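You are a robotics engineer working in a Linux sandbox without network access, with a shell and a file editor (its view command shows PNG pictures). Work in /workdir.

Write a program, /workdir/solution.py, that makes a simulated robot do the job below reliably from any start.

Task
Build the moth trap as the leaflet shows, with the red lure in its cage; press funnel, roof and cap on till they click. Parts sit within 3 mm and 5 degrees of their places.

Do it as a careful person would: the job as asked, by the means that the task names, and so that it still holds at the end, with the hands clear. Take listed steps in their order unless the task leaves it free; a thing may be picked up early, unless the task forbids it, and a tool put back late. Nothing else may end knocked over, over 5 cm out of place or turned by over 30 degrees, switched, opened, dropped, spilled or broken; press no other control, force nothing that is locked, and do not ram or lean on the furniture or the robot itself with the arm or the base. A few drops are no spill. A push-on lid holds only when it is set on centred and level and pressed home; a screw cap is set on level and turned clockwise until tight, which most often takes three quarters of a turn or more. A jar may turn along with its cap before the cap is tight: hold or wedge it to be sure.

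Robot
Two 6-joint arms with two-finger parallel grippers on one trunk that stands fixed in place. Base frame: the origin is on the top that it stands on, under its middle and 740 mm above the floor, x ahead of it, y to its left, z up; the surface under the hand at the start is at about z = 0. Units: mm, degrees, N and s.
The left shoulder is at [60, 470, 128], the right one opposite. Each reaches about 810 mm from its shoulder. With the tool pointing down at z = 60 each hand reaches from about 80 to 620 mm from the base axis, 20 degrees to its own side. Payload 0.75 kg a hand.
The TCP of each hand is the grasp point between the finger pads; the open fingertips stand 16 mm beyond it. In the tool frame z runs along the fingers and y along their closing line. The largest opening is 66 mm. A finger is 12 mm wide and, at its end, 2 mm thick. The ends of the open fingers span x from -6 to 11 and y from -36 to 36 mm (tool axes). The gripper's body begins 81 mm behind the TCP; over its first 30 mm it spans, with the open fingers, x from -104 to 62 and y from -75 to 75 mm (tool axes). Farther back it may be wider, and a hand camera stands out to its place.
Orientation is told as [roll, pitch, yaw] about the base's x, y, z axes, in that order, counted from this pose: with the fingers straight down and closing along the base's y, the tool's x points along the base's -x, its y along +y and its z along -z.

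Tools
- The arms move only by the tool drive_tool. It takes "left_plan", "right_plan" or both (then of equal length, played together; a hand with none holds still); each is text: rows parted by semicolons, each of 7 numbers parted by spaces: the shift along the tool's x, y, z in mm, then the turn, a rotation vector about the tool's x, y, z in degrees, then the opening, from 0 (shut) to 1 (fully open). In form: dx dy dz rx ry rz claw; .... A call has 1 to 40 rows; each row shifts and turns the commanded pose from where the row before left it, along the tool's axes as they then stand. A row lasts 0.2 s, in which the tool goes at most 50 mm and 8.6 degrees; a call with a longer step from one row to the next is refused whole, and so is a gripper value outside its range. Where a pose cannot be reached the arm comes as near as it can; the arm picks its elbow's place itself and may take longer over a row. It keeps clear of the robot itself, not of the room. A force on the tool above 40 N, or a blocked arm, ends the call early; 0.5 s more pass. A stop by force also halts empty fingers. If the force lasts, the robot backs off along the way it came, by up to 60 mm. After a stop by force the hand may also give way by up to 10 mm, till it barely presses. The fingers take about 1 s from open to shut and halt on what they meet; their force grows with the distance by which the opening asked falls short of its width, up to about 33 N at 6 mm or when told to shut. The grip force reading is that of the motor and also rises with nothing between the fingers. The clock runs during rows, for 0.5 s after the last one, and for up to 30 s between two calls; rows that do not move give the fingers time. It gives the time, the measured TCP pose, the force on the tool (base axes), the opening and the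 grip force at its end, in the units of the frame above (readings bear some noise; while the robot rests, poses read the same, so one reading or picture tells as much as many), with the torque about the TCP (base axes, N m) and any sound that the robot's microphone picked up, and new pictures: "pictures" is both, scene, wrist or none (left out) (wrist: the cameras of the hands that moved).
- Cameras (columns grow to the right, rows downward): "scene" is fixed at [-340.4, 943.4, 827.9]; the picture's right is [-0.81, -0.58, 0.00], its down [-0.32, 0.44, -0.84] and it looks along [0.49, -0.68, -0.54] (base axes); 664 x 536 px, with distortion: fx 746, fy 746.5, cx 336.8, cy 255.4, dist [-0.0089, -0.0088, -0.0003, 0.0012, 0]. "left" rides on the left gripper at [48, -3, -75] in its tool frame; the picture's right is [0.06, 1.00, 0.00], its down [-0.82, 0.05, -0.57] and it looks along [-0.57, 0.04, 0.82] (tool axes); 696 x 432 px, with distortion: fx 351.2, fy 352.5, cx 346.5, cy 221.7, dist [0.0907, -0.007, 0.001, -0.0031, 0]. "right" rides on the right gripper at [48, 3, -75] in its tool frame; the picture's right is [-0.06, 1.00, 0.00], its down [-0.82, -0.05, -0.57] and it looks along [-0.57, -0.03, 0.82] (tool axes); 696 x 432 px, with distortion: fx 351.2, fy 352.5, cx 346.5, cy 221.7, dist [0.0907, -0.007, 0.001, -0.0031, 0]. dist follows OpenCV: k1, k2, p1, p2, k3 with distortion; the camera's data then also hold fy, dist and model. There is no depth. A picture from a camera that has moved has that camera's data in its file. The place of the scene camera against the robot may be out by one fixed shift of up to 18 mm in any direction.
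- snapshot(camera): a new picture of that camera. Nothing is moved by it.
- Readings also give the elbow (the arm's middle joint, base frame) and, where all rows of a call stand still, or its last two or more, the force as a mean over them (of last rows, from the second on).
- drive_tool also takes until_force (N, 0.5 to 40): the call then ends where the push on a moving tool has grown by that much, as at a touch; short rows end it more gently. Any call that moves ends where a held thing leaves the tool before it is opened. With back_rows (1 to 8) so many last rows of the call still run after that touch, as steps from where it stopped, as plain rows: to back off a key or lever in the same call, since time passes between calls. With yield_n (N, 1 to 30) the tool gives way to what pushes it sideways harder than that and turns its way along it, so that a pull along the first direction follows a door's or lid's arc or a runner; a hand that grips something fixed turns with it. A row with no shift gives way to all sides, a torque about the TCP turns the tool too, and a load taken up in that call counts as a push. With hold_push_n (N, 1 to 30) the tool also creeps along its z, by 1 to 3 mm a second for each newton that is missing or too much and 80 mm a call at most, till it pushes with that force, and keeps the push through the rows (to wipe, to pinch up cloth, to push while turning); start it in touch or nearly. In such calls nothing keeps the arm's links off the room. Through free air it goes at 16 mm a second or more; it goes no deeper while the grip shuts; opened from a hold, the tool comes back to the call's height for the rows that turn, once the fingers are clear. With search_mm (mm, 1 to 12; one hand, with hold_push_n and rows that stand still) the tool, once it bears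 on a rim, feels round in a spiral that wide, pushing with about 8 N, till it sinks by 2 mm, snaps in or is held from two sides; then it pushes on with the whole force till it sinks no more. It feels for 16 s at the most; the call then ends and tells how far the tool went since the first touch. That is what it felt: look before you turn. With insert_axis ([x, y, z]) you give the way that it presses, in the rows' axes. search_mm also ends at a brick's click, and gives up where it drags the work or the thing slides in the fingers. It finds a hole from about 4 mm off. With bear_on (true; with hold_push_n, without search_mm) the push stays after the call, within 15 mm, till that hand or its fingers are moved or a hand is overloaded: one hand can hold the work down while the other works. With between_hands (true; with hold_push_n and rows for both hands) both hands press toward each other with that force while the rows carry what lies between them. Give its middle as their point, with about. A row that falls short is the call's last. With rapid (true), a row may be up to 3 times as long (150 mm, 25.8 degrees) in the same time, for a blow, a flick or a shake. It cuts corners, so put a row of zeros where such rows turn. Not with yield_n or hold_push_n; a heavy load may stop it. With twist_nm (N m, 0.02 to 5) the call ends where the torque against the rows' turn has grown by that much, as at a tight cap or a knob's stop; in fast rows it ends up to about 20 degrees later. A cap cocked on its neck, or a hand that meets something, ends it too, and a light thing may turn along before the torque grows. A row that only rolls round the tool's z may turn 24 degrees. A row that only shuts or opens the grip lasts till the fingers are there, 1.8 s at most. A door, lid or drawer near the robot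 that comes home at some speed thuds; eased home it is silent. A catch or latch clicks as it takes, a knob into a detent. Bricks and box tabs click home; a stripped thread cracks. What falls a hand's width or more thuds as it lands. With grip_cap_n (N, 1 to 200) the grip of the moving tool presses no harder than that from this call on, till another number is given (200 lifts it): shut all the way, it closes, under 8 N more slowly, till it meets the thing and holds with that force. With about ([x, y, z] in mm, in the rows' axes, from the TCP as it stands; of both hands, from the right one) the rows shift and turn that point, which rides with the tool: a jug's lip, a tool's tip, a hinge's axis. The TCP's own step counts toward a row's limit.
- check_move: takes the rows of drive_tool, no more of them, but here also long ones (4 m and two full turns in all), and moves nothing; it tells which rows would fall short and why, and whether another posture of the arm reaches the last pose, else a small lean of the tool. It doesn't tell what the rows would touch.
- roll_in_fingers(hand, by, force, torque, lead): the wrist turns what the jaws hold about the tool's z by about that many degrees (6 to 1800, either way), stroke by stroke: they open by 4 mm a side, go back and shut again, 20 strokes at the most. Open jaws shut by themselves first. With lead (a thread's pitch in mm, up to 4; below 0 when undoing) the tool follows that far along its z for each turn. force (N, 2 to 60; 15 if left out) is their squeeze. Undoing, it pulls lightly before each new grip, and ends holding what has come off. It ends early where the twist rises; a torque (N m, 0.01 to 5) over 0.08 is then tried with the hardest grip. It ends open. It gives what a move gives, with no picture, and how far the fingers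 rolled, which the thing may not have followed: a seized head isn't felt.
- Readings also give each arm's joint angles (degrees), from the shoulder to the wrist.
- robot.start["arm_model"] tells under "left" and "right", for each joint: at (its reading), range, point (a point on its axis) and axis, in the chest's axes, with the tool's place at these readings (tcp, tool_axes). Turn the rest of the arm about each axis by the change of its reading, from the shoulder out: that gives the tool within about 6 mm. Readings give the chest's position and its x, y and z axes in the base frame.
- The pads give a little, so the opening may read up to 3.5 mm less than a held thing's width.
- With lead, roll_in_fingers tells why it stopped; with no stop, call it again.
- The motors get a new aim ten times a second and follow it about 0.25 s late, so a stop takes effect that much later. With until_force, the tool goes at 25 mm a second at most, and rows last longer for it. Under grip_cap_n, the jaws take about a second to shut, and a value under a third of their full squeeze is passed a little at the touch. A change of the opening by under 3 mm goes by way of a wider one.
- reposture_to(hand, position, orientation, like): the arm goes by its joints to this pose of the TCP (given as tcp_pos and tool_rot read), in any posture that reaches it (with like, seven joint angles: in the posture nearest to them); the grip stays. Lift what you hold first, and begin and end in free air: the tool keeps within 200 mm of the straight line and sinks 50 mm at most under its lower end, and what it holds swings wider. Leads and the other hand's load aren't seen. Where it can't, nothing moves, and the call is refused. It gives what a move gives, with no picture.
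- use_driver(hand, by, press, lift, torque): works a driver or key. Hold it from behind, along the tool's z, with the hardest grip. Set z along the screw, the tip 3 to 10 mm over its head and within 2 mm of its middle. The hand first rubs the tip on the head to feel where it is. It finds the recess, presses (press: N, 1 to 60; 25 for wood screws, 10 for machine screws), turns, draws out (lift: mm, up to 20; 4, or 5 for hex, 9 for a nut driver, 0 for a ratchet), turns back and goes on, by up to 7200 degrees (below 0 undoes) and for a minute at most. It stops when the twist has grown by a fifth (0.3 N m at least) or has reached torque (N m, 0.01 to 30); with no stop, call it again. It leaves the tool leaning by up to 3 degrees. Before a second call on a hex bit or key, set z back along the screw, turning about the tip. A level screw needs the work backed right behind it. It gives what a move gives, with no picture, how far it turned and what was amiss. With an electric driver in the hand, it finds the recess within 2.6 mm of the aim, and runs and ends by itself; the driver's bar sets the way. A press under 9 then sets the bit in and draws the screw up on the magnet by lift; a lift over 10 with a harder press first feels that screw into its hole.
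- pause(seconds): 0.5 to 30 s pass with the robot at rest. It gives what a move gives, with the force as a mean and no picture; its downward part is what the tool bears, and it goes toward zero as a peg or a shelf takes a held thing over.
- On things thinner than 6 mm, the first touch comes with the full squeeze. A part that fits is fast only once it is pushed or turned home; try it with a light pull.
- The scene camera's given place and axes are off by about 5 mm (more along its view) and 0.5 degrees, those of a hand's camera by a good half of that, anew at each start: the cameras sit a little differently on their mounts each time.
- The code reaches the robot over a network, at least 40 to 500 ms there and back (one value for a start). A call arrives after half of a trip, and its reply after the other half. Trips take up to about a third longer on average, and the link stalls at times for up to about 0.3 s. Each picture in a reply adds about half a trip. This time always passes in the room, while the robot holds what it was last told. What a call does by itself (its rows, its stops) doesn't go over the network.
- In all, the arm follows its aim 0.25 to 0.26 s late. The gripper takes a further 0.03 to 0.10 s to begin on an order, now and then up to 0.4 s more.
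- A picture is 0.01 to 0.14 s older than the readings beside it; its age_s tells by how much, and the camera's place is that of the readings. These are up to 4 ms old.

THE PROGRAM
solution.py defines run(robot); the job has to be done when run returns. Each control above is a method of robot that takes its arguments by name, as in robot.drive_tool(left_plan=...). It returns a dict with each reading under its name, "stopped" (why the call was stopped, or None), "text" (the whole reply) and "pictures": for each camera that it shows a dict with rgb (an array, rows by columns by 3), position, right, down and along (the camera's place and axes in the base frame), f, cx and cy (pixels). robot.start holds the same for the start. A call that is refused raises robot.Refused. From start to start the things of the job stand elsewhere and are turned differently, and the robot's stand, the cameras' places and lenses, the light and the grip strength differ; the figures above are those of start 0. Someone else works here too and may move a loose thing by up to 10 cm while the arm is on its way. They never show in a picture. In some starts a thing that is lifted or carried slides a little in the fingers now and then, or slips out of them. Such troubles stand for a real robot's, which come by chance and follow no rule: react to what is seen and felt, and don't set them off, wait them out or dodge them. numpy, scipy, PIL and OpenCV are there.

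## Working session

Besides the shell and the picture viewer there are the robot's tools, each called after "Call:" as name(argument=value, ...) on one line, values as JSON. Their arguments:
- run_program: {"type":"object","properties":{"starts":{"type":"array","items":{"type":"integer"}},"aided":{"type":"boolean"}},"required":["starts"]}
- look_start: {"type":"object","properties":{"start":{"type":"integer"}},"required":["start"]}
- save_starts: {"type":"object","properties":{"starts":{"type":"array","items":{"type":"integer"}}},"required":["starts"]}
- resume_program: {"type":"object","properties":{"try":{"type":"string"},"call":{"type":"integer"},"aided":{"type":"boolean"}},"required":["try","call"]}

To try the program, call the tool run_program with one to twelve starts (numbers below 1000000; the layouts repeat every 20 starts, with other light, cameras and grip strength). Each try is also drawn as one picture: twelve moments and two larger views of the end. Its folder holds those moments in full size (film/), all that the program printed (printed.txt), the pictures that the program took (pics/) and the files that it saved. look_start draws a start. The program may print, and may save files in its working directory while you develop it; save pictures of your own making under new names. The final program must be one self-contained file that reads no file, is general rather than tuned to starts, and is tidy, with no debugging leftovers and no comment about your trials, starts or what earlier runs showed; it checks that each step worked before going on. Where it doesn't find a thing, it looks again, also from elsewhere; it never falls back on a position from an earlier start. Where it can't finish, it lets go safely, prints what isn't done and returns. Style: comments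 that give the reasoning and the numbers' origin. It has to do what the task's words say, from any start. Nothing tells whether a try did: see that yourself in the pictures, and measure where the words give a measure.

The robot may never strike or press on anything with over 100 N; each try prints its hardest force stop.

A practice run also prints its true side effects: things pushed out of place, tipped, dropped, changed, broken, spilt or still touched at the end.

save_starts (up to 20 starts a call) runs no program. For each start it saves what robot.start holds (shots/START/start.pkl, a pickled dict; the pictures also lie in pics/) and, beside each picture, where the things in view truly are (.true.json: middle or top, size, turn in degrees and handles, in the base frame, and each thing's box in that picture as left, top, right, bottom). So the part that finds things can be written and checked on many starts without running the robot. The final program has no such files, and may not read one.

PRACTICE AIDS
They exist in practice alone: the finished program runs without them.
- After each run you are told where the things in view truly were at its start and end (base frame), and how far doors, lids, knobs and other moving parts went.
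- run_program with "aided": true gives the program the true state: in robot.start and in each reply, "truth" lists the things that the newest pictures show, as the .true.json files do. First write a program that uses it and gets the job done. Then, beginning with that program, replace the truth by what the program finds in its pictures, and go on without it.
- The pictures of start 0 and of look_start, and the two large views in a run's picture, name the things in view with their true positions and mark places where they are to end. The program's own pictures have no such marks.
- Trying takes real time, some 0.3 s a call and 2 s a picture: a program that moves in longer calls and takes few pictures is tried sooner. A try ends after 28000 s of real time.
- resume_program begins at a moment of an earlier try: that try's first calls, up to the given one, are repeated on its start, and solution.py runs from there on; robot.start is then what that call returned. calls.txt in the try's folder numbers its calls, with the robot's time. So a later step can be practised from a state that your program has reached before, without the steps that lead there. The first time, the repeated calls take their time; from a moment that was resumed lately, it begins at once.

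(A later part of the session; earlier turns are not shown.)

```bash
cd /workdir; cat dev/src/d_arm.py
```

```text
# ----------------------------------------------------------------------------
# Moving an arm
# ----------------------------------------------------------------------------

# Measured by turning the joints to and fro, and by pressing on the table: how many degrees friction
# keeps each joint behind its aim; how far it sags; and its stiffness in N m for a degree.
PLAY = np.array([0.12, 0.62, 0.5, 0.15, 0.2, 0.15])
SAG = np.array([0, 0.05, 0.3, 0, 0, 0])
STIFFNESS = np.array([3, 3, 3, 1, 1, 1.0])
SHOULDER_JOINT, WRIST_JOINTS = 1, slice(3, 6)


class Trouble(Exception):
    """A step that did not work."""


def other_side(side):
    return SIDES[1 - SIDES.index(side)]


def radial(side, point):
    return bearing(point - SHOULDER[side])


class Room:
    """What an arm must keep clear of: table, leaflet, mast, the other arm and the parts."""

    def __init__(self, world, side, places=None, alone=False):
        self.side, self.leaflet = side, world.leaflet
        self.places = places if places is not None else {
            name: place for name, place in world.places().items() if world.chain(name)[-1] != side}
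        other = other_side(side)
        self.balls = np.vstack([MAST, *ARM_FEET.values()])
        self.other = np.zeros((0, 4)) if alone else arm_balls(
            other, world.joints[other], world.place(other), world.gap[other])

    def distance(self, balls, floor=0.0):
        """The least distance of the balls from anything, with the table counted at the height floor."""
        points = balls[:, :3]
        away = (cdist(points, self.balls[:, :3]) - self.balls[:, 3]).min(1)
        away = np.minimum(away, points[:, 2] - floor)
        if self.leaflet is not None:
            away = np.minimum(away, leaflet_distance(apply(inv(self.leaflet), points)) - LEAFLET_DOUBT)
        return min([(away - balls[:, 3]).min()] + [SHAPES[name].distance(moved(inv(place), balls))
                                                   for name, place in self.places.items()])

    def in_sight(self, eye, target, spare):
        """Whether nothing stands between the two, up to spare mm from the target."""
        balls = rod(eye, target + spare * (eye - target) / norm(eye - target), 5)
        return self.distance(balls) > 0 and (cdist(balls[:, :3], self.other[:, :3]) > self.other[:, 3]).all()

    def clearance(self, tool, gap, load=None, floor=0.0):
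        """The least distance of arm, hand and load (balls, tool frame) from anything."""
        joints = inverse(self.side, tool)
        if joints is None or not within_range(joints):
            return -np.inf
        balls = arm_balls(self.side, joints, tool, gap)
        if load is not None:
            balls = np.vstack([balls, moved(tool, load)])
        # The upper arm starts in its own foot, so it is checked against the other arm only.
        free = np.linalg.norm(balls[:, :3] - SHOULDER[self.side], axis=1) > 125
        between_arms = cdist(balls[:, :3], self.other[:, :3]) - self.other[:, 3] - balls[:, 3:]
        return min(self.distance(balls[free], floor), between_arms.min(initial=np.inf))


def within_range(joints):
    """With 4 degrees to spare for the joints' errors; the elbow must stay bent, the wrist too."""
    return bool((joints > JOINT_RANGE[0] + 4).all() and (joints < JOINT_RANGE[1] - 4).all()
                and joints[2] > 33 and joints[4] > 12)


def line(start, end, stride=20.0):
    """Poses along the straight way, without the start."""
    step = between(start, end)
    count = int(max(norm(step[:3]), 4 * norm(step[3:])) / stride) + 1
    return [nudged(start, step * (i + 1) / count) for i in range(count)]


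def swing(side, start, end):
    """Poses along the way on which all joints turn evenly, without the start."""
    first, last = inverse(side, start), inverse(side, end)
    count = int(max(abs(last - first) * [2.5, 2.5, 1.5, 1, 1, 1]) / 6) + 1
    return [forward(side, joints)[2] for joints in np.linspace(first, last, count + 1)[1:]]


def overhead(side, tool, height, pull):
    """The pose lifted to a height and drawn toward the shoulder by pull, or as far as it must be."""
    inward = -outward(radial(side, tool[:3, 3]))
    for extra in range(0, 200, 20):
        lifted = nudged(tool, np.r_[(pull + extra) * inward + max(height - tool[2, 3], 0) * UP, 0, 0, 0])
        joints = inverse(side, lifted)
        if joints is not None and within_range(joints):
            return lifted
    return None


class Arm:
    def __init__(self, robot, world, side):
        self.robot, self.world, self.side = robot, world, side
        self.claw, self.reply, self.heard, self.view = 1.0, {}, "", None
        self.handle = None          # the part by which it holds its load
        self.aim, self.sag = world.read[side], SAG.copy()   # the aim is the commanded pose

    @property
    def tool(self):
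        return self.world.place(self.side)

    @property
    def gap(self):
        return self.world.gap[self.side]

    @property
    def held(self):
        return next((name for name, parent in self.world.parent.items() if parent == self.side), None)

    @property
    def slipped(self):
        return self.held is not None and self.gap < max(HOLDS[self.handle].width - 6, 1.5)

    def load(self):
        """What the hand carries, as points in the tool frame."""
        points = [apply(inv(self.tool) @ self.world.place(name), SHAPES[name].hull)
                  for name in self.world.stack(self.side)]
        return np.pad(np.vstack(points), [(0, 0), (0, 1)]) if points else None

    @property
    def angles(self):
        """Worked back from the tool's pose, which reads finer than the joints."""
        return inverse(self.side, self.world.read[self.side])

    @property
    def push(self):
        """How hard the tool is pushed up. Friction alone makes that up to 5 N."""
        return self.reply[self.side + "_ft_force"][2]

    def play(self, aims):
        """Commands these poses, one a row, with the grip as it is set."""
        for first in range(0, len(aims), 40):
            batch = [self.aim, *aims[first:first + 40]]
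            steps = [inv(before) @ after for before, after in zip(batch, batch[1:])]
            plan = "; ".join(" ".join(f"{v:.3f}" for v in [*step[:3, 3], *rotvec(step[:3, :3]), self.claw])
                             for step in steps)
            self.reply = self.robot.drive_tool(**{self.side + "_plan": plan})
            self.world.note(self.reply)
            self.aim = self.world.read[self.side] if self.reply["stopped"] else batch[-1]
            self.heard += self.reply.get("heard") or ""
            if self.slipped:
                raise Trouble(f"the {self.held} slipped out of the fingers")
            if self.reply["stopped"]:
                raise Trouble(f"the {self.side} arm was stopped: {self.reply['stopped']}")

    def set_claw(self, opening):
        self.claw = opening / OPENING
        self.play([self.aim] * 3)

    def turn_joints(self, targets, extra=None):
        """Leads the joints through these angles, each with its aim ahead by its play.

        A joint that is not to turn keeps its aim, and friction holds it still. In free air what is
        left of the error teaches the sag; in touch, extra is the aim's further lead.
        """
        aim, at, turned, aims = inverse(self.side, self.aim), self.angles, np.zeros(6, bool), [self.aim]
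        for angles in targets:
            turns = abs(angles - at) > 0.05
            aim = np.where(turns, angles - self.sag + np.sign(angles - at) * PLAY, aim)
            at, turned = np.where(turns, angles, at), turned | turns
            aims += line(aims[-1], forward(self.side, aim + (0 if extra is None else extra))[2], 33)
        self.play(aims[1:] + aims[-1:])
        if extra is None:
            self.sag += turned * np.clip((self.angles - at) / 2, -0.2, 0.2)

    def angles_for(self, tool):
        angles = inverse(self.side, self.world.reading_for(self.side, tool))
        if angles is None:
            raise Trouble(f"the {self.side} arm can't reach that far")
        return angles

    def move(self, *path, stride=30.0, extra=None):
        """Through true poses, with at most stride mm to a row."""
        self.turn_joints([self.angles_for(tool) for start, end in zip([self.tool, *path], path)
                          for tool in line(start, end, stride)], extra)

    def rise(self, height):
        """Straight up; with no height it only takes the push off."""
        self.move(raised(self.tool, height), stride=15, extra=0)

    def settle(self, goal, tolerance):
        """Straight to a pose near by, and again while it is off. Tells whether it got near."""
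        for _ in range(4):
            self.move(goal, stride=8)
            off = between(self.tool, goal)
            if max(norm(off[:2]), abs(off[2]) / 1.5, norm(off[3:])) < tolerance or self.push > 9:
                break
        return norm(off[:3]) < tolerance + 3

    def levers(self, points):
        """How these points of the tool move for a degree of each joint: point, direction, joint."""
        angles = self.angles
        return slopes(lambda step: apply(forward(self.side, angles + step)[2], points), 6)

    def take_aim(self, goal, points, tolerance):
        """From just above a pose, trims the wrist till a dip will bring the tool's points onto it.

        Each joint sticks and then slips by some 0.3 degrees. That is 2.5 mm for the long links but
        only 1 mm for the wrist, so a few tries with the wrist alone land within half of that.
        """
        for _ in range(10):
            error, levers = apply(goal, points) - apply(self.tool, points), self.levers(points)
            # The dip's arc will take up the height and so shift the points a little.
            arc = levers[:, :2, SHOULDER_JOINT] / levers[:, 2:, SHOULDER_JOINT].mean()
            miss = error[:, :2] - arc * error[:, 2].mean()
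            if np.linalg.norm(miss, axis=1).max() < tolerance or error[:, 2].mean() > -1:
                break
            effect = (levers[:, :2] - arc[..., None] * levers[:, 2].mean(0))[..., WRIST_JOINTS].reshape(-1, 3)
            angles = self.angles
            angles[WRIST_JOINTS] += np.linalg.solve(effect.T @ effect + 0.3 * np.eye(3), effect.T @ miss.ravel())
            self.turn_joints([angles])
        print("   aim", _, np.linalg.norm(miss, axis=1).max().round(2), error[:, 2].mean().round(1))  # DEV

    def dip(self, height):
        """Down to that height by the shoulder alone, whose jerks are nearly upright and so do no harm."""
        angles, lever = self.angles, self.levers(np.zeros((1, 3)))[0, 2, SHOULDER_JOINT]
        step = np.eye(6)[SHOULDER_JOINT] * (height - self.tool[2, 3]) / lever
        self.turn_joints([angles + step / 2, angles + step], extra=0)

    def press(self, goal, point, force):
        """Bears straight down with this force at a point of the tool, which is to stay at the goal."""
        torques = -force * self.levers(point[None])[0, 2] * np.degrees(1e-3)
        self.move(goal, extra=torques / STIFFNESS)

    def route(self, goal):
        """A clear way to the goal: straight if that is free, else over the top; or None."""
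        room, load, start = Room(self.world, self.side), self.load(), self.tool
        gap = max(self.gap, self.claw * OPENING)
        ends = [(end[:3, 3], room.clearance(end, gap, load)) for end in (start, goal)]
        best, best_score = None, -8
        for height, pull in ((0, 0), (120, 0), (200, 0), (280, 0), (280, 80), (360, 0), (360, 80),
                             (440, 0), (440, 150)):
            first, last = (overhead(self.side, end, height, pull) for end in (start, goal))
            if first is None or last is None:
                continue
            path = line(start, first) + swing(self.side, first, last) + line(last, goal)
            score = np.inf
            for tool in path:
                # 25 mm covers the arm's lag and cut corners; near the ends less has to do.
                wanted = min(25, *[0.8 * max(free, 0) + 0.1 * norm(tool[:3, 3] - at) for at, free in ends
                                   if free > -np.inf])
                score = min(score, room.clearance(tool, gap, load) - wanted)
                if score <= best_score:
                    break
            else:
                best, best_score = path, score
                if score >= 0:
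                    break
        return best

    def travel(self, goal):
        path = self.route(goal)
        if path is None:
            raise Trouble(f"the {self.side} arm finds no clear way")
        self.move(*path)

    def look(self):
        """Takes a picture and returns the verdicts on it."""
        self.view = self.world.see(self.side, self.robot.snapshot(camera=self.side)["pictures"][self.side])
        return self.view.verdicts

    def looking_at(self, target, distance, heading, slope):
        """The tool pose whose camera sees the target below the fingertips, so far away and down."""
        # The camera's picture is free of the fingers from 3 to 27 degrees off the tool's axis.
        tool = tool_pose([0, 0, 0], heading, 90 - slope - 19)
        sight = rot(heading * UP) @ rot(slope * Y_AXIS) @ X_AXIS
        eye = (tool @ self.world.given_mount[self.side])[:3, 3]
        return pose(target - distance * sight - eye, tool[:3, :3])

    def viewpoints(self, target, spare, distances, slopes_down, turns):
        """Free poses with a clear view of the target: for each turn off the arm's line, the best."""
        room = Room(self.world, self.side)
        for turn in turns:
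            for slope, distance in grid(slopes_down, distances):
                tool = self.looking_at(target, distance, radial(self.side, target) + turn, slope)
                eye = (tool @ self.world.given_mount[self.side])[:3, 3]
                if room.clearance(tool, OPENING) > 22 and room.in_sight(eye, target, spare):
                    yield tool
                    break

    def look_from(self, tool):
        """The verdicts on a picture from there; none if there is no way."""
        path = self.route(tool)
        if path is None:
            return {}
        self.move(*path)
        return self.look()
```

```bash
cd /workdir; cat dev/src/e_plan.py dev/src/f_job.py
```

```text
# ----------------------------------------------------------------------------
# How the parts are held and where they go
# ----------------------------------------------------------------------------

# The spot that the pads pinch: its distance from the part's axis, its height and the part's width there.
# The pot is taken by its rim, the funnel by a post, the roof by its boss, the cage by its collar.
Hold = namedtuple("Hold", "radius height width")
HOLDS = {"pot": Hold(63, 95, 4.4), "funnel": Hold(POST_CIRCLE, 55, 12), "roof": Hold(0, 29, 42),
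         "cage": Hold(0, 40, 31), "lure": Hold(0, 18, 13), "cap": Hold(0, 15, 42)}
PAD = TIP - 5 * UP      # the point of the pads that goes to that spot

# In the leaflet's order: what a part sits on and how high; how far above that it first meets it;
# and how far above that it is let go, as the fingers can't follow. Parts that click go all the way.
Seat = namedtuple("Seat", "base height entry release")
SEATS = {"funnel": Seat("pot", 97, 8, 0), "roof": Seat("funnel", 78, 10, 0),
         "cage": Seat("roof", 0, 40, 11), "lure": Seat("cage", 2, 51, 45), "cap": Seat("roof", 32, 21, 0)}
HOVER = 30.0        # the height over a part or its entry from which the hand comes straight down
RELEASE = 14.0      # by how much the fingers open to let go

Grasp = namedtuple("Grasp", "cost side tool opening")


def awkwardness(side, tool):
    """Zero for a hand that leans away from its shoulder by 20 degrees, which suits both the table
    and the top of the trap; it grows with a turned wrist and a stretched elbow."""
    joints = inverse(side, tool)
    if joints is None or not within_range(joints):
        return np.inf
    easy = tool_pose(tool[:3, 3], radial(side, tool[:3, 3]), 20)
    turn = rotvec(easy[:3, :3].T @ tool[:3, :3])
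    return norm(turn * [1 / 15, 1 / 12, 1 / 40]) + max(50 - joints[2], 0) / 10


def tightness(clearance, least, ample):
    return np.inf if clearance < least else 4 * max(ample - clearance, 0) / (ample - least)


def grips(name, place):
    """Tool poses that hold the part. The gripper's body clears the table at leans of -40 to 50 degrees."""
    hold, lying = HOLDS[name], 45 < tilt(place) < 135
    turns = bearing(place[:3, 2]) + np.array([0, 180]) if lying else np.arange(0, 360, 15)
    for turn, lean in grid(turns, np.arange(-10 if tilt(place) < 45 else -40, 51, 10)):
        tool = tool_pose([0, 0, 0], turn, lean)
        if tilt(place) < 45:
            tool = pose(turn=place[:3, :3]) @ tool
        # Rim and posts are pinched from inside and outside, so that the pads bear the overhang.
        for angle in (turn + 90, turn - 90) if hold.radius else (0,):
            if name == "funnel":
                if abs(wrap(angle - 45, 90)) > 30:
                    continue
                angle -= wrap(angle - 45, 90)
            tool[:3, 3] = apply(place, hold.radius * outward(angle) + hold.height * UP) - tool[:3, :3] @ PAD
            lowest = (apply(tool, FINGER[:, :3])[:, 2] - FINGER[:, 3]).min()
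            yield raised(tool, max(1 - lowest, 0))


def best_grasp(world, name, places, afterward, sides=SIDES):
    """The best way to take a part, or None; afterward(side, tool) is the cost of what follows."""
    options = sorted(((awkwardness(side, tool), side, tool) for tool in grips(name, places[name])
                      for side in sides), key=lambda option: option[0])
    rest = {other: place for other, place in places.items() if other != name}
    rooms = {side: Room(world, side, rest, alone=True) for side in sides}
    best, later = Grasp(20, None, None, 0), {}
    for cost, side, tool in options:
        if cost > best.cost:
            break
        # Grasps that differ only by a turn about the part's axis lead on alike, but for the roof.
        held = inv(tool) @ places[name]
        kind = (side, *np.round(held[:3, 2:].ravel(), 1), round(held[1, 0], 2) * (name == "roof"))
        for opening in sorted({OPENING, min(HOLDS[name].width + 18, OPENING)}, reverse=True):
            total = cost + (opening < OPENING) + later.get(kind, 0)
            free = np.inf
            for height in (0, HOVER, 2 * HOVER):
                if total + tightness(free, 3, 18) < best.cost:
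                    # The table's height is known best: 3 mm over it do as well as 18 from the rest.
                    free = min(free, rooms[side].clearance(raised(tool, height), opening, floor=-15))
            total += tightness(free, 3, 18)
            if total < best.cost and SHAPES[name].distance(moved(inv(held), hand_balls(opening))) > 0.5:
                if kind not in later:
                    later[kind] = afterward(side, tool)
                    total += later[kind]
                if total < best.cost:
                    best = Grasp(total, side, tool, opening)
    return best if best.side else None


def best_turn_at(room, name, goal, held, heights, four_ways=False):
    """Cost and turn about the goal's axis with which the hand best brings a part there.

    held is the part's pose in the tool frame; the hand must be free at both heights over the goal.
    """
    options = []
    # One of the free turns lays the fingers' closing line along the goal's y, which is level.
    for turn in range(0, 360, 90) if four_ways else np.arange(90, 450, 15) - bearing(held[1, :3]):
        tools = [raised(goal @ pose(turn=rot(turn * UP)), height) @ inv(held) for height in heights]
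        options.append((max(awkwardness(room.side, tool) for tool in tools), turn, tools))
    best, width = (np.inf, None), HOLDS[name].width
    for cost, turn, (low, high) in sorted(options, key=lambda option: option[0]):
        if cost >= best[0]:
            break
        cost += tightness(room.clearance(high, width), 5, 15) + tightness(
            min(room.clearance(low, gap, floor=-2) for gap in (width, width + RELEASE)), 0.5, 3)
        if cost < best[0]:
            best = cost, turn
    return best


def seating(world, side, name, places, held):
    """Cost and turn for putting a held part in its seat. The roof fits in four turns only."""
    seat = SEATS[name]
    room = Room(world, side, {other: place for other, place in places.items() if other != name}, alone=True)
    return best_turn_at(room, name, places[seat.base] @ pose(seat.height * UP), held,
                        (seat.release, seat.entry + HOVER), name == "roof")


def plan_fitting(world, name, places):
    """The best grasp with which a part can go straight into its seat, or None."""
    return best_grasp(world, name, places, lambda side, tool: seating(
        world, side, name, places, inv(tool) @ places[name])[0])


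def cost_of_rest(world, names, places):
    """Of fitting these parts one after the other, with the trap growing where it stands."""
    places, total = dict(places), 0
    for name in names:
        grasp = plan_fitting(world, name, places)
        if grasp is None:
            return np.inf
        total += grasp.cost
        places[name] = places[SEATS[name].base] @ pose(SEATS[name].height * UP)
    return total


def elbow_room(world, spot, radius, places):
    """How far a disc on the table stands from the other things."""
    room = Room(world, SIDES[0], {}, alone=True)
    fixed = room.distance(np.array([[*spot, 0, radius]]), floor=-np.inf)
    return min([fixed] + [norm(apply(place, SHAPES[name].middle)[:2] - spot) - radius - SHAPES[name].radius
                          for name, place in places.items()])


# ----------------------------------------------------------------------------
# The job
# ----------------------------------------------------------------------------

def mirrored(side, position, heading, lean):
    """A tool pose that is given for the left arm, for either."""
    return tool_pose(np.multiply(position, [1, -SENSE[side], 1]), -SENSE[side] * heading, lean)


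class Job:
    def __init__(self, robot):
        self.robot, self.world = robot, World(robot.start)
        self.arms = {side: Arm(robot, self.world, side) for side in SIDES}
        self.to_fit = list(SEATS)

    def other(self, arm):
        return self.arms[other_side(arm.side)]

    # ---- looking ----

    def park(self, *arms):
        """High up on the arm's own side, with its camera on the middle of the table."""
        for arm in arms or 2 * list(self.arms.values()):    # twice, as one may be in the other's way
            rest = mirrored(arm.side, [190, 330, 340], -55, 20)
            if not arm.held and norm(between(arm.tool, rest)) > 25:
                arm.claw = 1.0
                arm.move(*arm.route(rest) or [])

    def overview(self):
        return self.world.see("scene", self.robot.snapshot(camera="scene")["pictures"]["scene"])

    def survey(self):
        """Looks the table over from above the leaflet's height, which also calibrates the arms."""
        for camera in ("scene", *SIDES):
            self.world.see(camera, self.robot.start["pictures"][camera])
        for arm in self.arms.values():
            arm.move(overhead(arm.side, arm.tool, 340, 60))
        views = []
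        for arm in (self.arms["right"], self.arms["left"]):
            for position, heading, lean in (([300, 200, 340], -50, 15), ([170, 200, 340], -110, 0),
                                            ([200, 200, 340], 10, 25), ([190, 330, 340], -55, 20)):
                arm.travel(mirrored(arm.side, position, heading, lean))
                arm.look()
                views.append(arm.view)
        self.world.leaflet = find_leaflet([*views, self.overview()], self.world.places())

    def known(self, name):
        return name in self.world.parent and self.world.chain(name)[-1] not in self.world.lost

    def free_arms(self, spot):
        """The nearer first."""
        return sorted((arm for arm in self.arms.values() if not arm.held),
                      key=lambda arm: norm(spot - SHOULDER[arm.side]))

    def find(self, name):
        """Unless the part's place is known, looks for it: first where it was, then everywhere."""
        if self.known(name):
            return
        near = self.world.place(name)[:3, 3] * [1, 1, 0] if name in self.world.parent else 250 * X_AXIS
        self.park()
        self.overview()
        spots = sorted(grid([60, 260, 460], [-330, -110, 110, 330], [0]), key=lambda spot: norm(spot - near))
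        for turns, slopes_down in (([0, 30, -30], [70, 55]), ([-50, 50, 0], [50, 80])):
            for spot in [near, *spots]:
                if self.known(name):
                    return
                arm = self.free_arms(spot)[0]
                self.park(self.other(arm))
                for tool in islice(arm.viewpoints(spot, 120, [380, 440, 320], slopes_down, turns), 1):
                    arm.look_from(tool)
        if not self.known(name):
            raise Trouble(f"the {name} is nowhere to be seen")

    def inspect(self, name):
        """Looks at a part from near by till it is seen to stand still."""
        shape = SHAPES[name]
        for turn in (0, 35, -35, 70, -70):
            self.find(name)
            target = apply(self.world.place(name), shape.middle)
            for arm in self.free_arms(target):
                tool = next(arm.viewpoints(target, shape.radius + shape.height / 2,
                                           [240, 300, 360], [60, 75, 45], [turn]), None)
                if tool is not None:
                    verdict = arm.look_from(tool).get(name)
                    if verdict == "seen" or verdict == "moved" and arm.look().get(name) == "seen":
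                        return
                    if turn:
                        self.world.lost.add(self.world.chain(name)[-1])
                    break
        raise Trouble(f"there is no good view of the {name}")

    # ---- taking and putting down ----

    def take(self, name, plan):
        """Grips a part as plan() advises and lifts it. Returns the arm, or None if there is no plan."""
        world, width = self.world, HOLDS[name].width
        for attempt in range(4):
            self.find(name)
            if attempt or tilt(world.place(name)) > 45:
                self.inspect(name)
            grasp = plan()
            print("   plan", name, grasp and (round(grasp.cost, 1), grasp.side, round(tilt(grasp.tool @ pose(turn=FINGERS_DOWN))), round(tilt(world.place(name))), grasp.opening))  # DEV
            if grasp is None:
                return None
            arm = self.arms[grasp.side]
            self.park(self.other(arm))
            if self.reach_for(arm, name, grasp):
                arm.set_claw(0)
                # The pads give by up to 3.5 mm; the pot's rim is only 4 mm thick.
                if max(width - 5, 1.5) < arm.gap < width + 4:
                    root = world.chain(name)[-1]
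                    world.put(root, arm.side, inv(arm.tool) @ world.place(root), spread_of(1.5, 3, 3))
                    arm.handle = name
                    arm.rise(HOVER)
                    arm.look()
                    return arm
                print(f"The fingers missed the {name}.")
                arm.set_claw(grasp.opening)
            arm.rise(max(grasp.tool[2, 3] + 2 * HOVER - arm.tool[2, 3], 0))
            arm.claw = 1.0
        raise Trouble(f"the {name} could not be gripped")

    def reach_for(self, arm, name, grasp):
        """Brings the open fingers round a part, looking on the way whether it is still there."""
        hold = inv(self.world.place(name)) @ grasp.tool

        def goal():
            return self.world.place(name) @ hold

        arm.claw, arm.heard = 1.0, ""
        arm.travel(raised(goal(), 2 * HOVER))
        self.world.loosen(self.world.chain(name)[-1], spread_of(1.5, 1, 1))
        if arm.look().get(name) != "seen" or norm(between(goal(), grasp.tool)) > 10:
            return False
        arm.claw = grasp.opening / OPENING
        for height in (HOVER, 0):
            if not arm.descend(goal, height, tolerance=1 + height / 15, limit=10):
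                print("Blocked at", round(arm.tool[2, 3] - goal()[2, 3], 1), arm.push)  # DEV
                return False
            verdict = arm.look().get(name)
            if verdict in ("moved", "gone") or height and verdict is None:
                return False
        return arm.descend(goal, 0, tolerance=1.5, limit=10)

    def let_go(self, arm, name, parent, relative, spread):
        """Takes the push off, opens the fingers a little and draws the hand up."""
        held = arm.held
        arm.rise(0)
        self.world.put(held, parent, relative, spread)
        arm.set_claw(HOLDS[name].width + RELEASE)
        arm.rise(2 * HOVER)
        arm.set_claw(OPENING)

    def put_down(self, arm, name, stand):
        """Sets what the hand holds by this part on the table, in that pose but for a turn about its axis."""
        world, root = self.world, arm.held
        self.measure_held(arm, name)
        turn = best_turn_at(Room(world, arm.side, alone=True), name, stand, world.relative(root), (0, HOVER))[1]
        if turn is None:
            raise Trouble(f"the {name} can't be put down there")

        def goal():
            return stand @ pose(turn=rot(turn * UP)) @ inv(world.relative(root))

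        arm.heard = ""
        arm.travel(raised(goal(), HOVER))
        world.loosen(root, spread_of(1.5, 2, 2))
        arm.look()
        arm.descend(goal, -6, tolerance=3, limit=2)     # till the table stops it
        self.let_go(arm, name, None, SHAPES[root].settled(world.place(root)), spread_of(4, 1, 4) * ON_TABLE)
        arm.look()

    def measure_held(self, arm, name):
        """How the part hangs in the fingers, seen by the other hand if this one can't tell."""
        other, target = self.other(arm), apply(self.world.place(name), SHAPES[name].middle)
        if arm.look().get(name) not in MEASURED:
            for tool in islice(other.viewpoints(target, SHAPES[name].radius + 40, [280, 340, 420, 520],
                                                [35, 50], [0, 30, -30]), 2):
                if other.look_from(tool).get(name) in MEASURED:
                    break
        self.park(other)

    def stands(self, root):
        """Poses on free spots of the table for a part: upright, and on its side if it has toppled."""
        world, shape = self.world, SHAPES[root]
        place, joined = world.place(root), world.stack(root)
        others = {name: at for name, at in world.places().items() if name not in joined}
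        radius = SHAPES["roof" if root == "pot" else root].radius
        turns = [rot(bearing(place[:3, 0]) * UP)] * (tilt(place) < 135)
        if tilt(place) > 45:
            turns += [rot(turn * UP) @ rot(shape.rest_tilts[1] * Y_AXIS) for turn in range(0, 360, 45)]
        # The trap belongs between the arms; loose parts on their own side of it, well away.
        favourite = [270, 0] if root == "pot" else [260, 200 * np.sign(place[1, 3])]
        rated, spots = [], []
        for spot in grid(np.arange(120, 461, 20), np.arange(-300, 301, 20)):
            room = elbow_room(world, spot, radius, others)
            if room > 12:
                rated.append((norm((spot - favourite) * [0.5, 1]) - 2 * min(room, 70 if root == "pot" else 110),
                              spot))
        for _, spot in sorted(rated, key=lambda item: item[0]):
            if all(norm(spot - other) > 45 for other in spots):
                spots.append(spot)
        return [shape.grounded(turn, spot) for spot in spots[:4 if len(turns) == 1 else 2] for turn in turns]

    def rearrange(self, name, to_fit, gain=0):
        """Carries a part, or the trap, to where these parts are easier to fit by at least gain.

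        Tells whether it did.
        """
        world, root = self.world, self.world.chain(name)[-1]
        joined, places = world.stack(root), world.places()
        now, options = cost_of_rest(world, to_fit, places), []
        for stand in self.stands(root) if now > gain + 2 else []:
            after = {part: stand @ inv(places[root]) @ places[part] for part in joined}
            options.append((cost_of_rest(world, to_fit, {**places, **after}), stand))
        # The trap is carried by its topmost part that is fast.
        handle = [part for part in SHAPES if part == root or part in joined and part not in SMALL][-1]
        for cost, stand in sorted(options, key=lambda option: option[0]):
            if cost >= now - gain:
                break

            def plan():
                places = world.places()
                rest = {part: place for part, place in places.items() if part not in joined}
                return best_grasp(world, handle, places, lambda side, tool: best_turn_at(
                    Room(world, side, rest, alone=True), handle, stand, inv(tool) @ places[root], (0, HOVER))[0])

            print("   rearrange", handle, round(now, 1), round(cost, 1), stand[:3, 3], stand[:3, 2])  # DEV
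            arm = self.take(handle, plan)
            if arm:
                self.put_down(arm, handle, stand)
                return True
        return False

    # ---- fitting ----

    def sight(self, arm, name, fresh):
        """Looks with both hands till it is sure where the held part is against its seat."""
        world, seat, other = self.world, SEATS[name], self.other(arm)
        world.loosen(name, spread_of(1.5, 2, 2))
        world.loosen("pot", spread_of(2, 1, 2))
        arm.look()
        if not fresh:
            other.look()
        target = apply(world.place(seat.base), (seat.height + seat.entry + 10) * UP)
        views = other.viewpoints(target, 90, [230, 270, 320, 400], [33, 22, 45], [35, -35, 0, 60, -60, 18, -18])
        for count, tool in enumerate(islice(views, 4)):
            if "pot" in world.lost or world.doubt(name, seat.base) < 0.6 and (count or not fresh):
                break
            other.look_from(tool)
        print("   doubt", round(world.doubt(name, seat.base), 2), between(ORIGIN, world.relative(name)))  # DEV
        return "pot" not in world.lost and world.doubt(name, seat.base) < 1.5

    def line_up(self, arm, name):
        """Holds the part just over its entry. Returns the seat, on its base, and the hand's goal."""
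        world, seat = self.world, SEATS[name]
        for _ in range(4):
            self.find("pot")
            turn = seating(world, arm.side, name, world.places(), world.relative(name))[1]
            if turn is None:
                raise Trouble(f"the {name} can't be brought to its seat as it is held")
            home = pose(seat.height * UP, rot(turn * UP))

            def goal():
                return world.place(seat.base) @ home @ inv(world.relative(name))

            if norm(between(arm.tool, raised(goal(), seat.entry + HOVER))) > 25:
                self.park(self.other(arm))
            arm.travel(raised(goal(), seat.entry + HOVER))
            for fresh, height in ((True, seat.entry + 7), (False, seat.entry + 3)):
                before = goal()
                if not (self.sight(arm, name, fresh) and norm(between(before, goal())) < (15 if fresh else 5)
                        and arm.descend(goal, height, tolerance=0.7)):
                    print("   again", fresh, between(before, goal()), round(arm.ahead, 1))  # DEV
                    break
            else:
                return home, goal
            arm.rise(max(goal()[2, 3] + seat.entry + HOVER - arm.tool[2, 3], 0))
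        raise Trouble(f"the {name} could not be lined up with its seat")

    def insert(self, arm, name):
        """Lowers the held part into its seat, presses it till it clicks if it is to, and lets go."""
        world, seat = self.world, SEATS[name]
        for _ in range(3):
            arm.heard = ""
            home, goal = self.line_up(arm, name)
            free = arm.descend(goal, seat.release or 3)
            height = arm.tool[2, 3] - goal()[2, 3]
            print("   down", free, round(height, 1), round(arm.ahead, 1), arm.push, arm.heard)  # DEV
            # A part that has missed its opening stands at least 8 mm too high.
            if not seat.release and height < 5.5:
                arm.descend(goal, -8, tolerance=3, limit=22)
                print("   pressed", round(arm.tool[2, 3] - goal()[2, 3], 1), round(arm.ahead, 1), arm.push, arm.heard)  # DEV
            if "snap" in arm.heard or seat.release and (free or height < seat.entry - 3):
                self.let_go(arm, name, seat.base, home, spread_of(2, 2, 2))
                world.loosen("pot", spread_of(2, 1, 2))
                return home
            print(f"The {name} did not go in; trying again.")
            arm.rise(seat.entry + HOVER - height)
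        raise Trouble(f"the {name} does not go into its seat")

    def lure_shows(self, arm):
        """Whether red shows down in the cage; None if no hand gets a view into it."""
        shows = None
        for watcher in (arm, self.other(arm)):
            mouth = self.world.place("cage") @ pose(SHAPES["cage"].height * UP)
            for tool in islice(watcher.viewpoints(mouth[:3, 3], 15, [130, 170], [84, 76],
                                                  [0, 45, -45, 90, -90, 135, -135]), 2):
                self.park(self.other(watcher))
                if watcher.look_from(tool):
                    bore = np.vstack([ring(radius, SHAPES["cage"].height, 4 * radius) for radius in range(1, 10)])
                    seen = watcher.view.evidence(watcher.view.project(apply(self.world.place("cage"), bore)), RED, 50)
                    print("   red", round((seen == RED).mean(), 2), round((seen >= 0).mean(), 2))  # DEV
                    if (seen == RED).mean() > 0.08:
                        return True
                    shows = False
        return shows

    def check(self, arm, name, home):
        """Whether the part sits in its seat now that it is let go."""
        world, other = self.world, self.other(arm)
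        verdicts = [arm.look().get(name), other.look().get(name)]
        if name == "lure":
            return not any(verdict in MEASURED for verdict in verdicts) and self.lure_shows(arm) is not False
        target = apply(world.place(name), SHAPES[name].height * UP)
        for tool in islice(other.viewpoints(target, 90, [230, 300], [45, 33], [0, 35, -35]), 3):
            if any(verdict in MEASURED for verdict in verdicts):
                break
            verdicts.append(other.look_from(tool).get(name))
        off = between(home, world.relative(name))
        print("   seated", verdicts, off)  # DEV
        # A click is proof enough unless a picture speaks against it.
        seen = any(verdict in MEASURED for verdict in verdicts) or not SEATS[name].release
        return seen and world.parent[name] is not None and norm(off[:3]) < 3 and norm(off[3:5]) < 5

    def fit(self, name):
        world, seat = self.world, SEATS[name]
        self.find("pot")
        arm = next((arm for arm in self.arms.values() if arm.held == name), None)
        for _ in range(3):
            arm = arm or self.take(name, lambda: plan_fitting(world, name, world.places()))
            if arm:
                break
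            # No hand can bring it straight to its seat: it, the trap or a neighbour has to move.
            movable = sorted(["pot", *self.to_fit], key=lambda part: norm((world.place(part) - world.place(name))[:2, 3]))
            if not any(self.rearrange(part, [name]) for part in movable):
                break
        if not arm:
            raise Trouble(f"there is no way to bring the {name} to its seat")
        home = self.insert(arm, name)
        if not self.check(arm, name, home):
            self.lose(name)
            raise Trouble(f"the {name} is not in its seat")
        world.put(name, seat.base, home, spread_of(0.2, 0.1, 0.2))

    def lose(self, name):
        """Until it is seen again, the part is taken to lie on the table below its last place."""
        self.world.put(name, None, SHAPES[name].settled(self.world.place(name)), spread_of(20, 1, 20) * ON_TABLE)
        self.world.lost.add(name)

    def recover(self):
        """Empties the hands after a step that failed."""
        for arm in self.arms.values():
            root = arm.held
            if arm.slipped:
                self.lose(root)
                arm.set_claw(OPENING)
                arm.rise(HOVER)
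                arm.look()
            elif root:
                arm.rise(HOVER)
                handle = arm.handle
                room = Room(self.world, arm.side, alone=True)
                cost, stand = min(((best_turn_at(room, handle, stand, self.world.relative(root), (0, HOVER))[0], stand)
                                   for stand in self.stands(root)), key=lambda option: option[0])
                self.put_down(arm, handle, stand)

    def build(self):
        for _ in range(10):
            try:
                self.recover()
                if self.world.leaflet is None:
                    self.survey()
                for name in SHAPES:
                    self.find(name)
                if len(self.to_fit) == len(SEATS):
                    self.rearrange("pot", self.to_fit, gain=4)
                while self.to_fit:
                    print("STEP", self.to_fit[0])  # DEV
                    self.fit(self.to_fit[0])
                    self.to_fit.pop(0)
                self.park()
                print("The trap is built.")
                return
            except (Trouble, self.robot.Refused) as trouble:
                print(f"Trouble: {trouble}.")
        print("Not fitted:", ", ".join(self.to_fit))


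def run(robot):
    Job(robot).build()
```

```bash
cd /workdir; cat dev/src/c_world.py; cat dev/xdev.py; cat dev/build.sh
```

```text
# ----------------------------------------------------------------------------
# What is where. One Kalman filter holds the errors of both arms, those of the
# cameras and the parts' poses, so that every picture also calibrates the arm.
# ----------------------------------------------------------------------------

MOUNT_SPREAD = np.array([2.8, 1.5, 2.8, 0.3, 0.3, 0.3])     # as told of the hand cameras
DRIFT_SPREAD = np.array([0.6, 0.6, 0.6, 0.08, 0.08, 0.08])  # what the arm's model leaves over
ARM_SPREAD = np.r_[0.8, 0.8, 1.2, 2, 2, 3,      # zero errors of the joints; 2 to 6 degrees in all
                   3, 3, 1.5, 0.4, 0.4,         # shift and tilt of the arm's foot
                   1, 1,                        # lengths of the two long links
                   0.3, 0.3,                    # sag of shoulder and elbow, stretched out level
                   DRIFT_SPREAD, MOUNT_SPREAD]
DRIFT, MOUNT = slice(15, 21), slice(21, 27)
SCENE_SPREAD = np.array([12, 12, 12, 0.5, 0.5, 0.5])
ON_TABLE = np.array([1, 1, 0.002, 0.002, 0.002, 1])         # a standing part can only slide and turn
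MEASURED = ("seen", "moved")


def spread_of(shift, lean, turn):
    return np.array([shift, shift, shift, lean, lean, turn], float)


class World:
    def __init__(self, start):
        self.slots, spreads = {}, []
        for name, spread in [("left", ARM_SPREAD), ("right", ARM_SPREAD), ("scene", SCENE_SPREAD),
                             *[(name, np.ones(6)) for name in SHAPES]]:
            self.slots[name] = len(spreads) + np.arange(len(spread))
            spreads.extend(spread)
        self.state, self.cov = np.zeros(len(spreads)), np.diag(np.square(spreads))
        self.parent, self.origin = {}, {}       # a part rides on a hand, a part or the table (None)
        self.joints, self.read, self.gap = {}, {}, {}
        self.note(start)
        self.given_mount = {side: inv(self.read[side]) @ View(side, start["pictures"][side]).given
                            for side in SIDES}
        self.mount_known = set()
        self.tone = dict.fromkeys(start["pictures"], np.array([0.42, -0.02, 4.85]))
        self.leaflet = None
        self.lost = set()                       # parts that are no longer where they were last seen

    def note(self, reply):
        """Takes over the readings of a reply."""
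        for side in SIDES:
            if side + "_tcp_pos" not in reply:
                continue
            roll, pitch, yaw = reply[side + "_tool_rot"]
            read = pose(reply[side + "_tcp_pos"],
                        rot(yaw * UP) @ rot(pitch * Y_AXIS) @ rot(roll * X_AXIS) @ FINGERS_DOWN)
            # What the model leaves over changes with the posture, over some 200 mm or 50 degrees.
            way = norm(between(self.read.get(side, read), read) * [1, 1, 1, 4, 4, 4])
            keep, slot = np.exp(-(way + 3) / 200), self.slots[side][DRIFT]
            self.state[slot] *= keep
            self.cov[slot] *= keep
            self.cov[:, slot] *= keep
            self.cov[slot, slot] += (1 - keep ** 2) * DRIFT_SPREAD ** 2
            self.read[side], self.gap[side] = read, reply[side + "_finger_gap"]
            self.joints[side] = np.delete(reply[side + "_joint angles"], 2)     # the third is a dummy

    def true_tool(self, side, read, joints, state):
        error = state[self.slots[side]]
        lever = np.sin(np.radians([joints[1] + 11, joints[1] + joints[2]]))
        bent = joints + error[:6] + np.r_[0, error[13] * lever.mean(), error[14] * lever[1], 0, 0, 0]
        foot = pose(SHOULDER[side])
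        foot = nudged(foot, np.r_[error[6:11], 0]) @ inv(foot)
        # The joints read to 0.1 degrees only, so they give just the correction to the finer pose.
        tool = foot @ forward(side, bent, error[11:13])[2] @ inv(forward(side, joints)[2]) @ read
        return nudged(tool, error[DRIFT])

    def reading_for(self, side, tool):
        """What the arm must read for its tool to be truly there."""
        read = tool
        for _ in range(3):
            joints = inverse(side, read)
            joints = self.joints[side] if joints is None else joints
            read = read @ inv(self.true_tool(side, read, joints, self.state)) @ tool
        return read

    def place(self, name, state=None):
        """The true pose of a hand or a part."""
        state = self.state if state is None else state
        if name is None:
            return np.eye(4)
        if name in SIDES:
            return self.true_tool(name, self.read[name], self.joints[name], state)
        return self.place(self.parent[name], state) @ self.relative(name, state)

    def relative(self, name, state=None):
        """The pose of a part on what carries it."""
        return nudged(self.origin[name], (self.state if state is None else state)[self.slots[name]])

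    def mount(self, side, state):
        return nudged(self.given_mount[side], state[self.slots[side][MOUNT]])

    def camera(self, view, state):
        if view.camera == "scene":
            return nudged(view.given, state[self.slots["scene"]])
        return self.place(view.camera, state) @ self.mount(view.camera, state)

    def chain(self, name):
        """The part and all that carries it."""
        return [name] + (self.chain(self.parent[name]) if self.parent.get(name) else [])

    def stack(self, name):
        """All the parts that ride on this hand or part, and the part itself."""
        return [other for other in self.parent if name in self.chain(other)]

    def places(self, without=None):
        return {name: self.place(name) for name in self.parent if name != without}

    def jacobian(self, function, names):
        """Of a function of the state that depends on these hands, cameras and parts only."""
        index = np.unique(np.concatenate([self.slots[name] for name in names]))
        result = slopes(lambda step: function(self.state + np.bincount(index, step, len(self.state))),
                        len(index))
        full = np.zeros((len(result), len(self.state)))
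        full[:, index] = result
        return full

    def put(self, name, parent, relative, spread):
        """Forgets what was known of a part and starts afresh."""
        slot = self.slots[name]
        self.parent[name], self.origin[name] = parent, relative
        self.state[slot] = self.cov[slot] = self.cov[:, slot] = 0
        self.cov[slot, slot] = np.square(spread)

    def loosen(self, name, spread):
        slot = self.slots[name]
        self.cov[slot, slot] += np.square(spread * (1 if self.parent[name] else ON_TABLE))

    def forget(self, name):
        for other in self.stack(name):
            del self.parent[other]
        self.lost.discard(name)

    def doubt(self, name, base):
        """The standard error, across the level, of where one hand or part is against another."""
        jacobian = self.jacobian(lambda state: (self.place(name, state) - self.place(base, state))[:2, 3],
                                 self.chain(name) + self.chain(base))
        return np.sqrt(np.linalg.eigvalsh(jacobian @ self.cov @ jacobian.T)[-1])

    def correct(self, jacobian, innovation, noise):
        gain = self.cov @ jacobian.T @ np.linalg.inv(jacobian @ self.cov @ jacobian.T + noise)
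        self.state = self.state + gain @ innovation
        self.cov = self.cov - gain @ jacobian @ self.cov
        self.cov = (self.cov + self.cov.T) / 2

    def open_view(self, camera, picture):
        view = View(camera, picture)
        if camera in SIDES and camera not in self.mount_known and self.gap[camera] > 60:
            step = fit_mount(view, self.given_mount[camera], self.gap[camera])
            if step is not None:
                slot = self.slots[camera][MOUNT]
                self.correct(np.eye(len(self.state))[slot], step - self.state[slot],
                             np.diag(spread_of(0.4, 0.2, 0.2) ** 2))
                self.mount_known.add(camera)
        view.pose = self.camera(view, self.state)
        balls = [arm_balls(side, self.joints[side], self.place(side), self.gap[side])
                 for side in SIDES if side != camera]
        if self.leaflet is not None:
            balls.append(moved(self.leaflet, LEAFLET_BALLS))
        view.hide_balls(np.vstack([MAST, *ARM_FEET.values(), *balls]))
        if camera in SIDES:
            view.hide_fingers(self.mount(camera, self.state), self.gap[camera])
        self.tone[camera] = view.sort_colours(self.tone[camera])
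        return view

    def see(self, camera, picture):
        """Takes in a picture. Its verdicts tell which parts were seen, had moved or were gone."""
        view = self.open_view(camera, picture)
        view.verdicts = {}
        for name in SHAPES:     # the large ones first: they tell most about the camera's pose
            if name in self.parent:
                view.verdicts[name] = self.track(view, name)
        for name in SHAPES:
            missed = view.verdicts.get(name) == "gone" and self.chain(name)[-1] not in SIDES
            if missed and not any(view.verdicts.get(other) in MEASURED
                                  for other in self.stack(self.chain(name)[-1])):
                self.lost.add(self.chain(name)[-1])
            if name not in self.parent or self.chain(name)[-1] in self.lost:
                if self.search(view, name):
                    view.verdicts[name] = "moved"
            if view.verdicts.get(name) in MEASURED:
                self.lost.discard(self.chain(name)[-1])
        return view

    def track(self, view, name):
        """Measures a part near where it is thought to be.

        It is "seen" there or has "moved"; where its edges can't be measured, its colour tells
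        whether it is "there" or "gone". None means that the picture doesn't tell.
        """
        shape, expected, others = SHAPES[name], self.place(name), self.places(name)
        shown, agrees, spills, _ = Match(view, name, expected, others).judge()
        if shown < 0.1:
            return None
        by_colour = ("gone" if shown > 0.4 and agrees < 0.55 else
                     "there" if shown > 0.3 and agrees > 0.85 and spills < 0.15 else None)
        names = [view.camera] + self.chain(name)

        def apparent(state):    # a wrong camera pose looks like a displaced part
            return view.pose @ inv(self.camera(view, state)) @ self.place(name, state)

        jacobian = self.jacobian(lambda state: between(expected, apparent(state)), names)
        spread = jacobian @ self.cov @ jacobian.T
        # The fit must be free to show a part that was pushed or has slid in the fingers.
        slack = spread_of(4, 3, 3) if self.parent[name] else spread_of(15, 1, 3) * ON_TABLE
        spread = 4 * spread + np.diag(slack ** 2 + 0.3 ** 2)
        scale = view.focal[0] / norm(apply(expected, shape.middle) - view.pose[:3, 3])
        reach = np.clip(scale * np.sqrt(np.linalg.eigvalsh(spread[:3, :3])[-1]), 5, 60)
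        start = slide_to_match(view, name, expected, others, spread, reach)
        shown, agrees, spills, _ = Match(view, name, start, others).judge()
        if agrees < 0.6 or spills > 0.4:
            return by_colour
        fit = fit_edges(view, name, start, others, spread)
        if fit is None or fit.share < 0.5:
            return by_colour
        fitted, rows, values = fit[:3]
        # However many edges there are, the model of the part and the lens are only so good.
        ray = (fitted[:3, 3] - view.pose[:3, 3]) / view.focal[0]
        floor = np.diag(spread_of(0.1 + 0.2 * norm(ray), 8 / shape.radius, 0.15) ** 2)
        floor[:3, :3] += np.outer(ray, ray)
        noise = np.eye(len(rows)) + rows @ floor @ rows.T
        innovation = values - rows @ between(fitted, expected)
        verdict = "seen"
        surprise = innovation @ np.linalg.solve(
            rows @ jacobian @ self.cov @ jacobian.T @ rows.T + noise, innovation)
        view.notes = getattr(view, 'notes', []) + [(name, round(shown, 2), round(agrees, 2), round(spills, 2), round(fit[3], 2), round(surprise, 1))]  # DEV
        if surprise > 30:       # far beyond chance for six degrees of freedom
            if shown < 0.3 or fit.share < 0.65:
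                return None
            verdict = "moved"
            self.loosen(name if self.chain(name)[-1] in SIDES else self.chain(name)[-1],
                        spread_of(15, 8, 8))
        self.correct(rows @ jacobian, innovation, noise)
        view.pose = self.camera(view, self.state)
        return verdict

    def search(self, view, name):
        """Looks for a part anywhere on the table. One that was lost may also have toppled."""
        shape, root = SHAPES[name], self.chain(name)[-1]
        on_root = inv(self.place(root)) @ self.place(name) if root != name else ORIGIN
        others = {other: place for other, place in self.places().items()
                  if self.chain(other)[-1] not in {root, *self.lost}}
        places = likely_places(view, name, [raised(ORIGIN, on_root[2, 3])], 3)
        if name in self.lost and name in SMALL:
            places += likely_places(view, name, [shape.grounded(rot(turn * UP) @ rot(
                shape.rest_tilts[1] * Y_AXIS)) for turn in range(0, 360, 20)], 4)
            if name != "lure":      # its two ends are alike
                places += likely_places(view, name, [shape.grounded(rot(180 * Y_AXIS))], 2)
        best, best_support = None, 0
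        spread = np.diag((spread_of(30, 1, 8) * ON_TABLE) ** 2)
        for place in places:
            reach = 0.4 * shape.radius * view.focal[0] / view.depth(place[:3, 3])
            place, marks = best_turn(view, name, slide_to_match(view, name, place, others, spread, reach))
            fit = fit_edges(view, name, place, others, spread + np.eye(6))
            if fit is None or fit.share < 0.6 or marks < 1.2:
                continue
            shown, agrees, spills, table = Match(view, name, fit.pose, others).judge()
            if shown > 0.4 and agrees > 0.8 and spills < 0.25 and table > 0.55 and fit.support > best_support:
                best, best_support = shape.settled(fit.pose) if root == name else place, fit.support
        if best is None:
            return False
        before = dict(self.parent), dict(self.origin), self.state.copy(), self.cov.copy()
        self.put(root, None, best @ inv(on_root), spread_of(25, 1, 8) * ON_TABLE)
        if self.track(view, name) in MEASURED:
            return True
        self.parent, self.origin, self.state, self.cov = before
        return False


import sys; sys.path.insert(0,'/workdir/dev')
from rec import Rec
_run=run
def run(robot):
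    import time
    robot=Rec(robot,globals())
    try: _run(robot)
    finally: robot.finish()
#!/bin/sh
cd /workdir; cat dev/src/*.py > dev/sol.py
```

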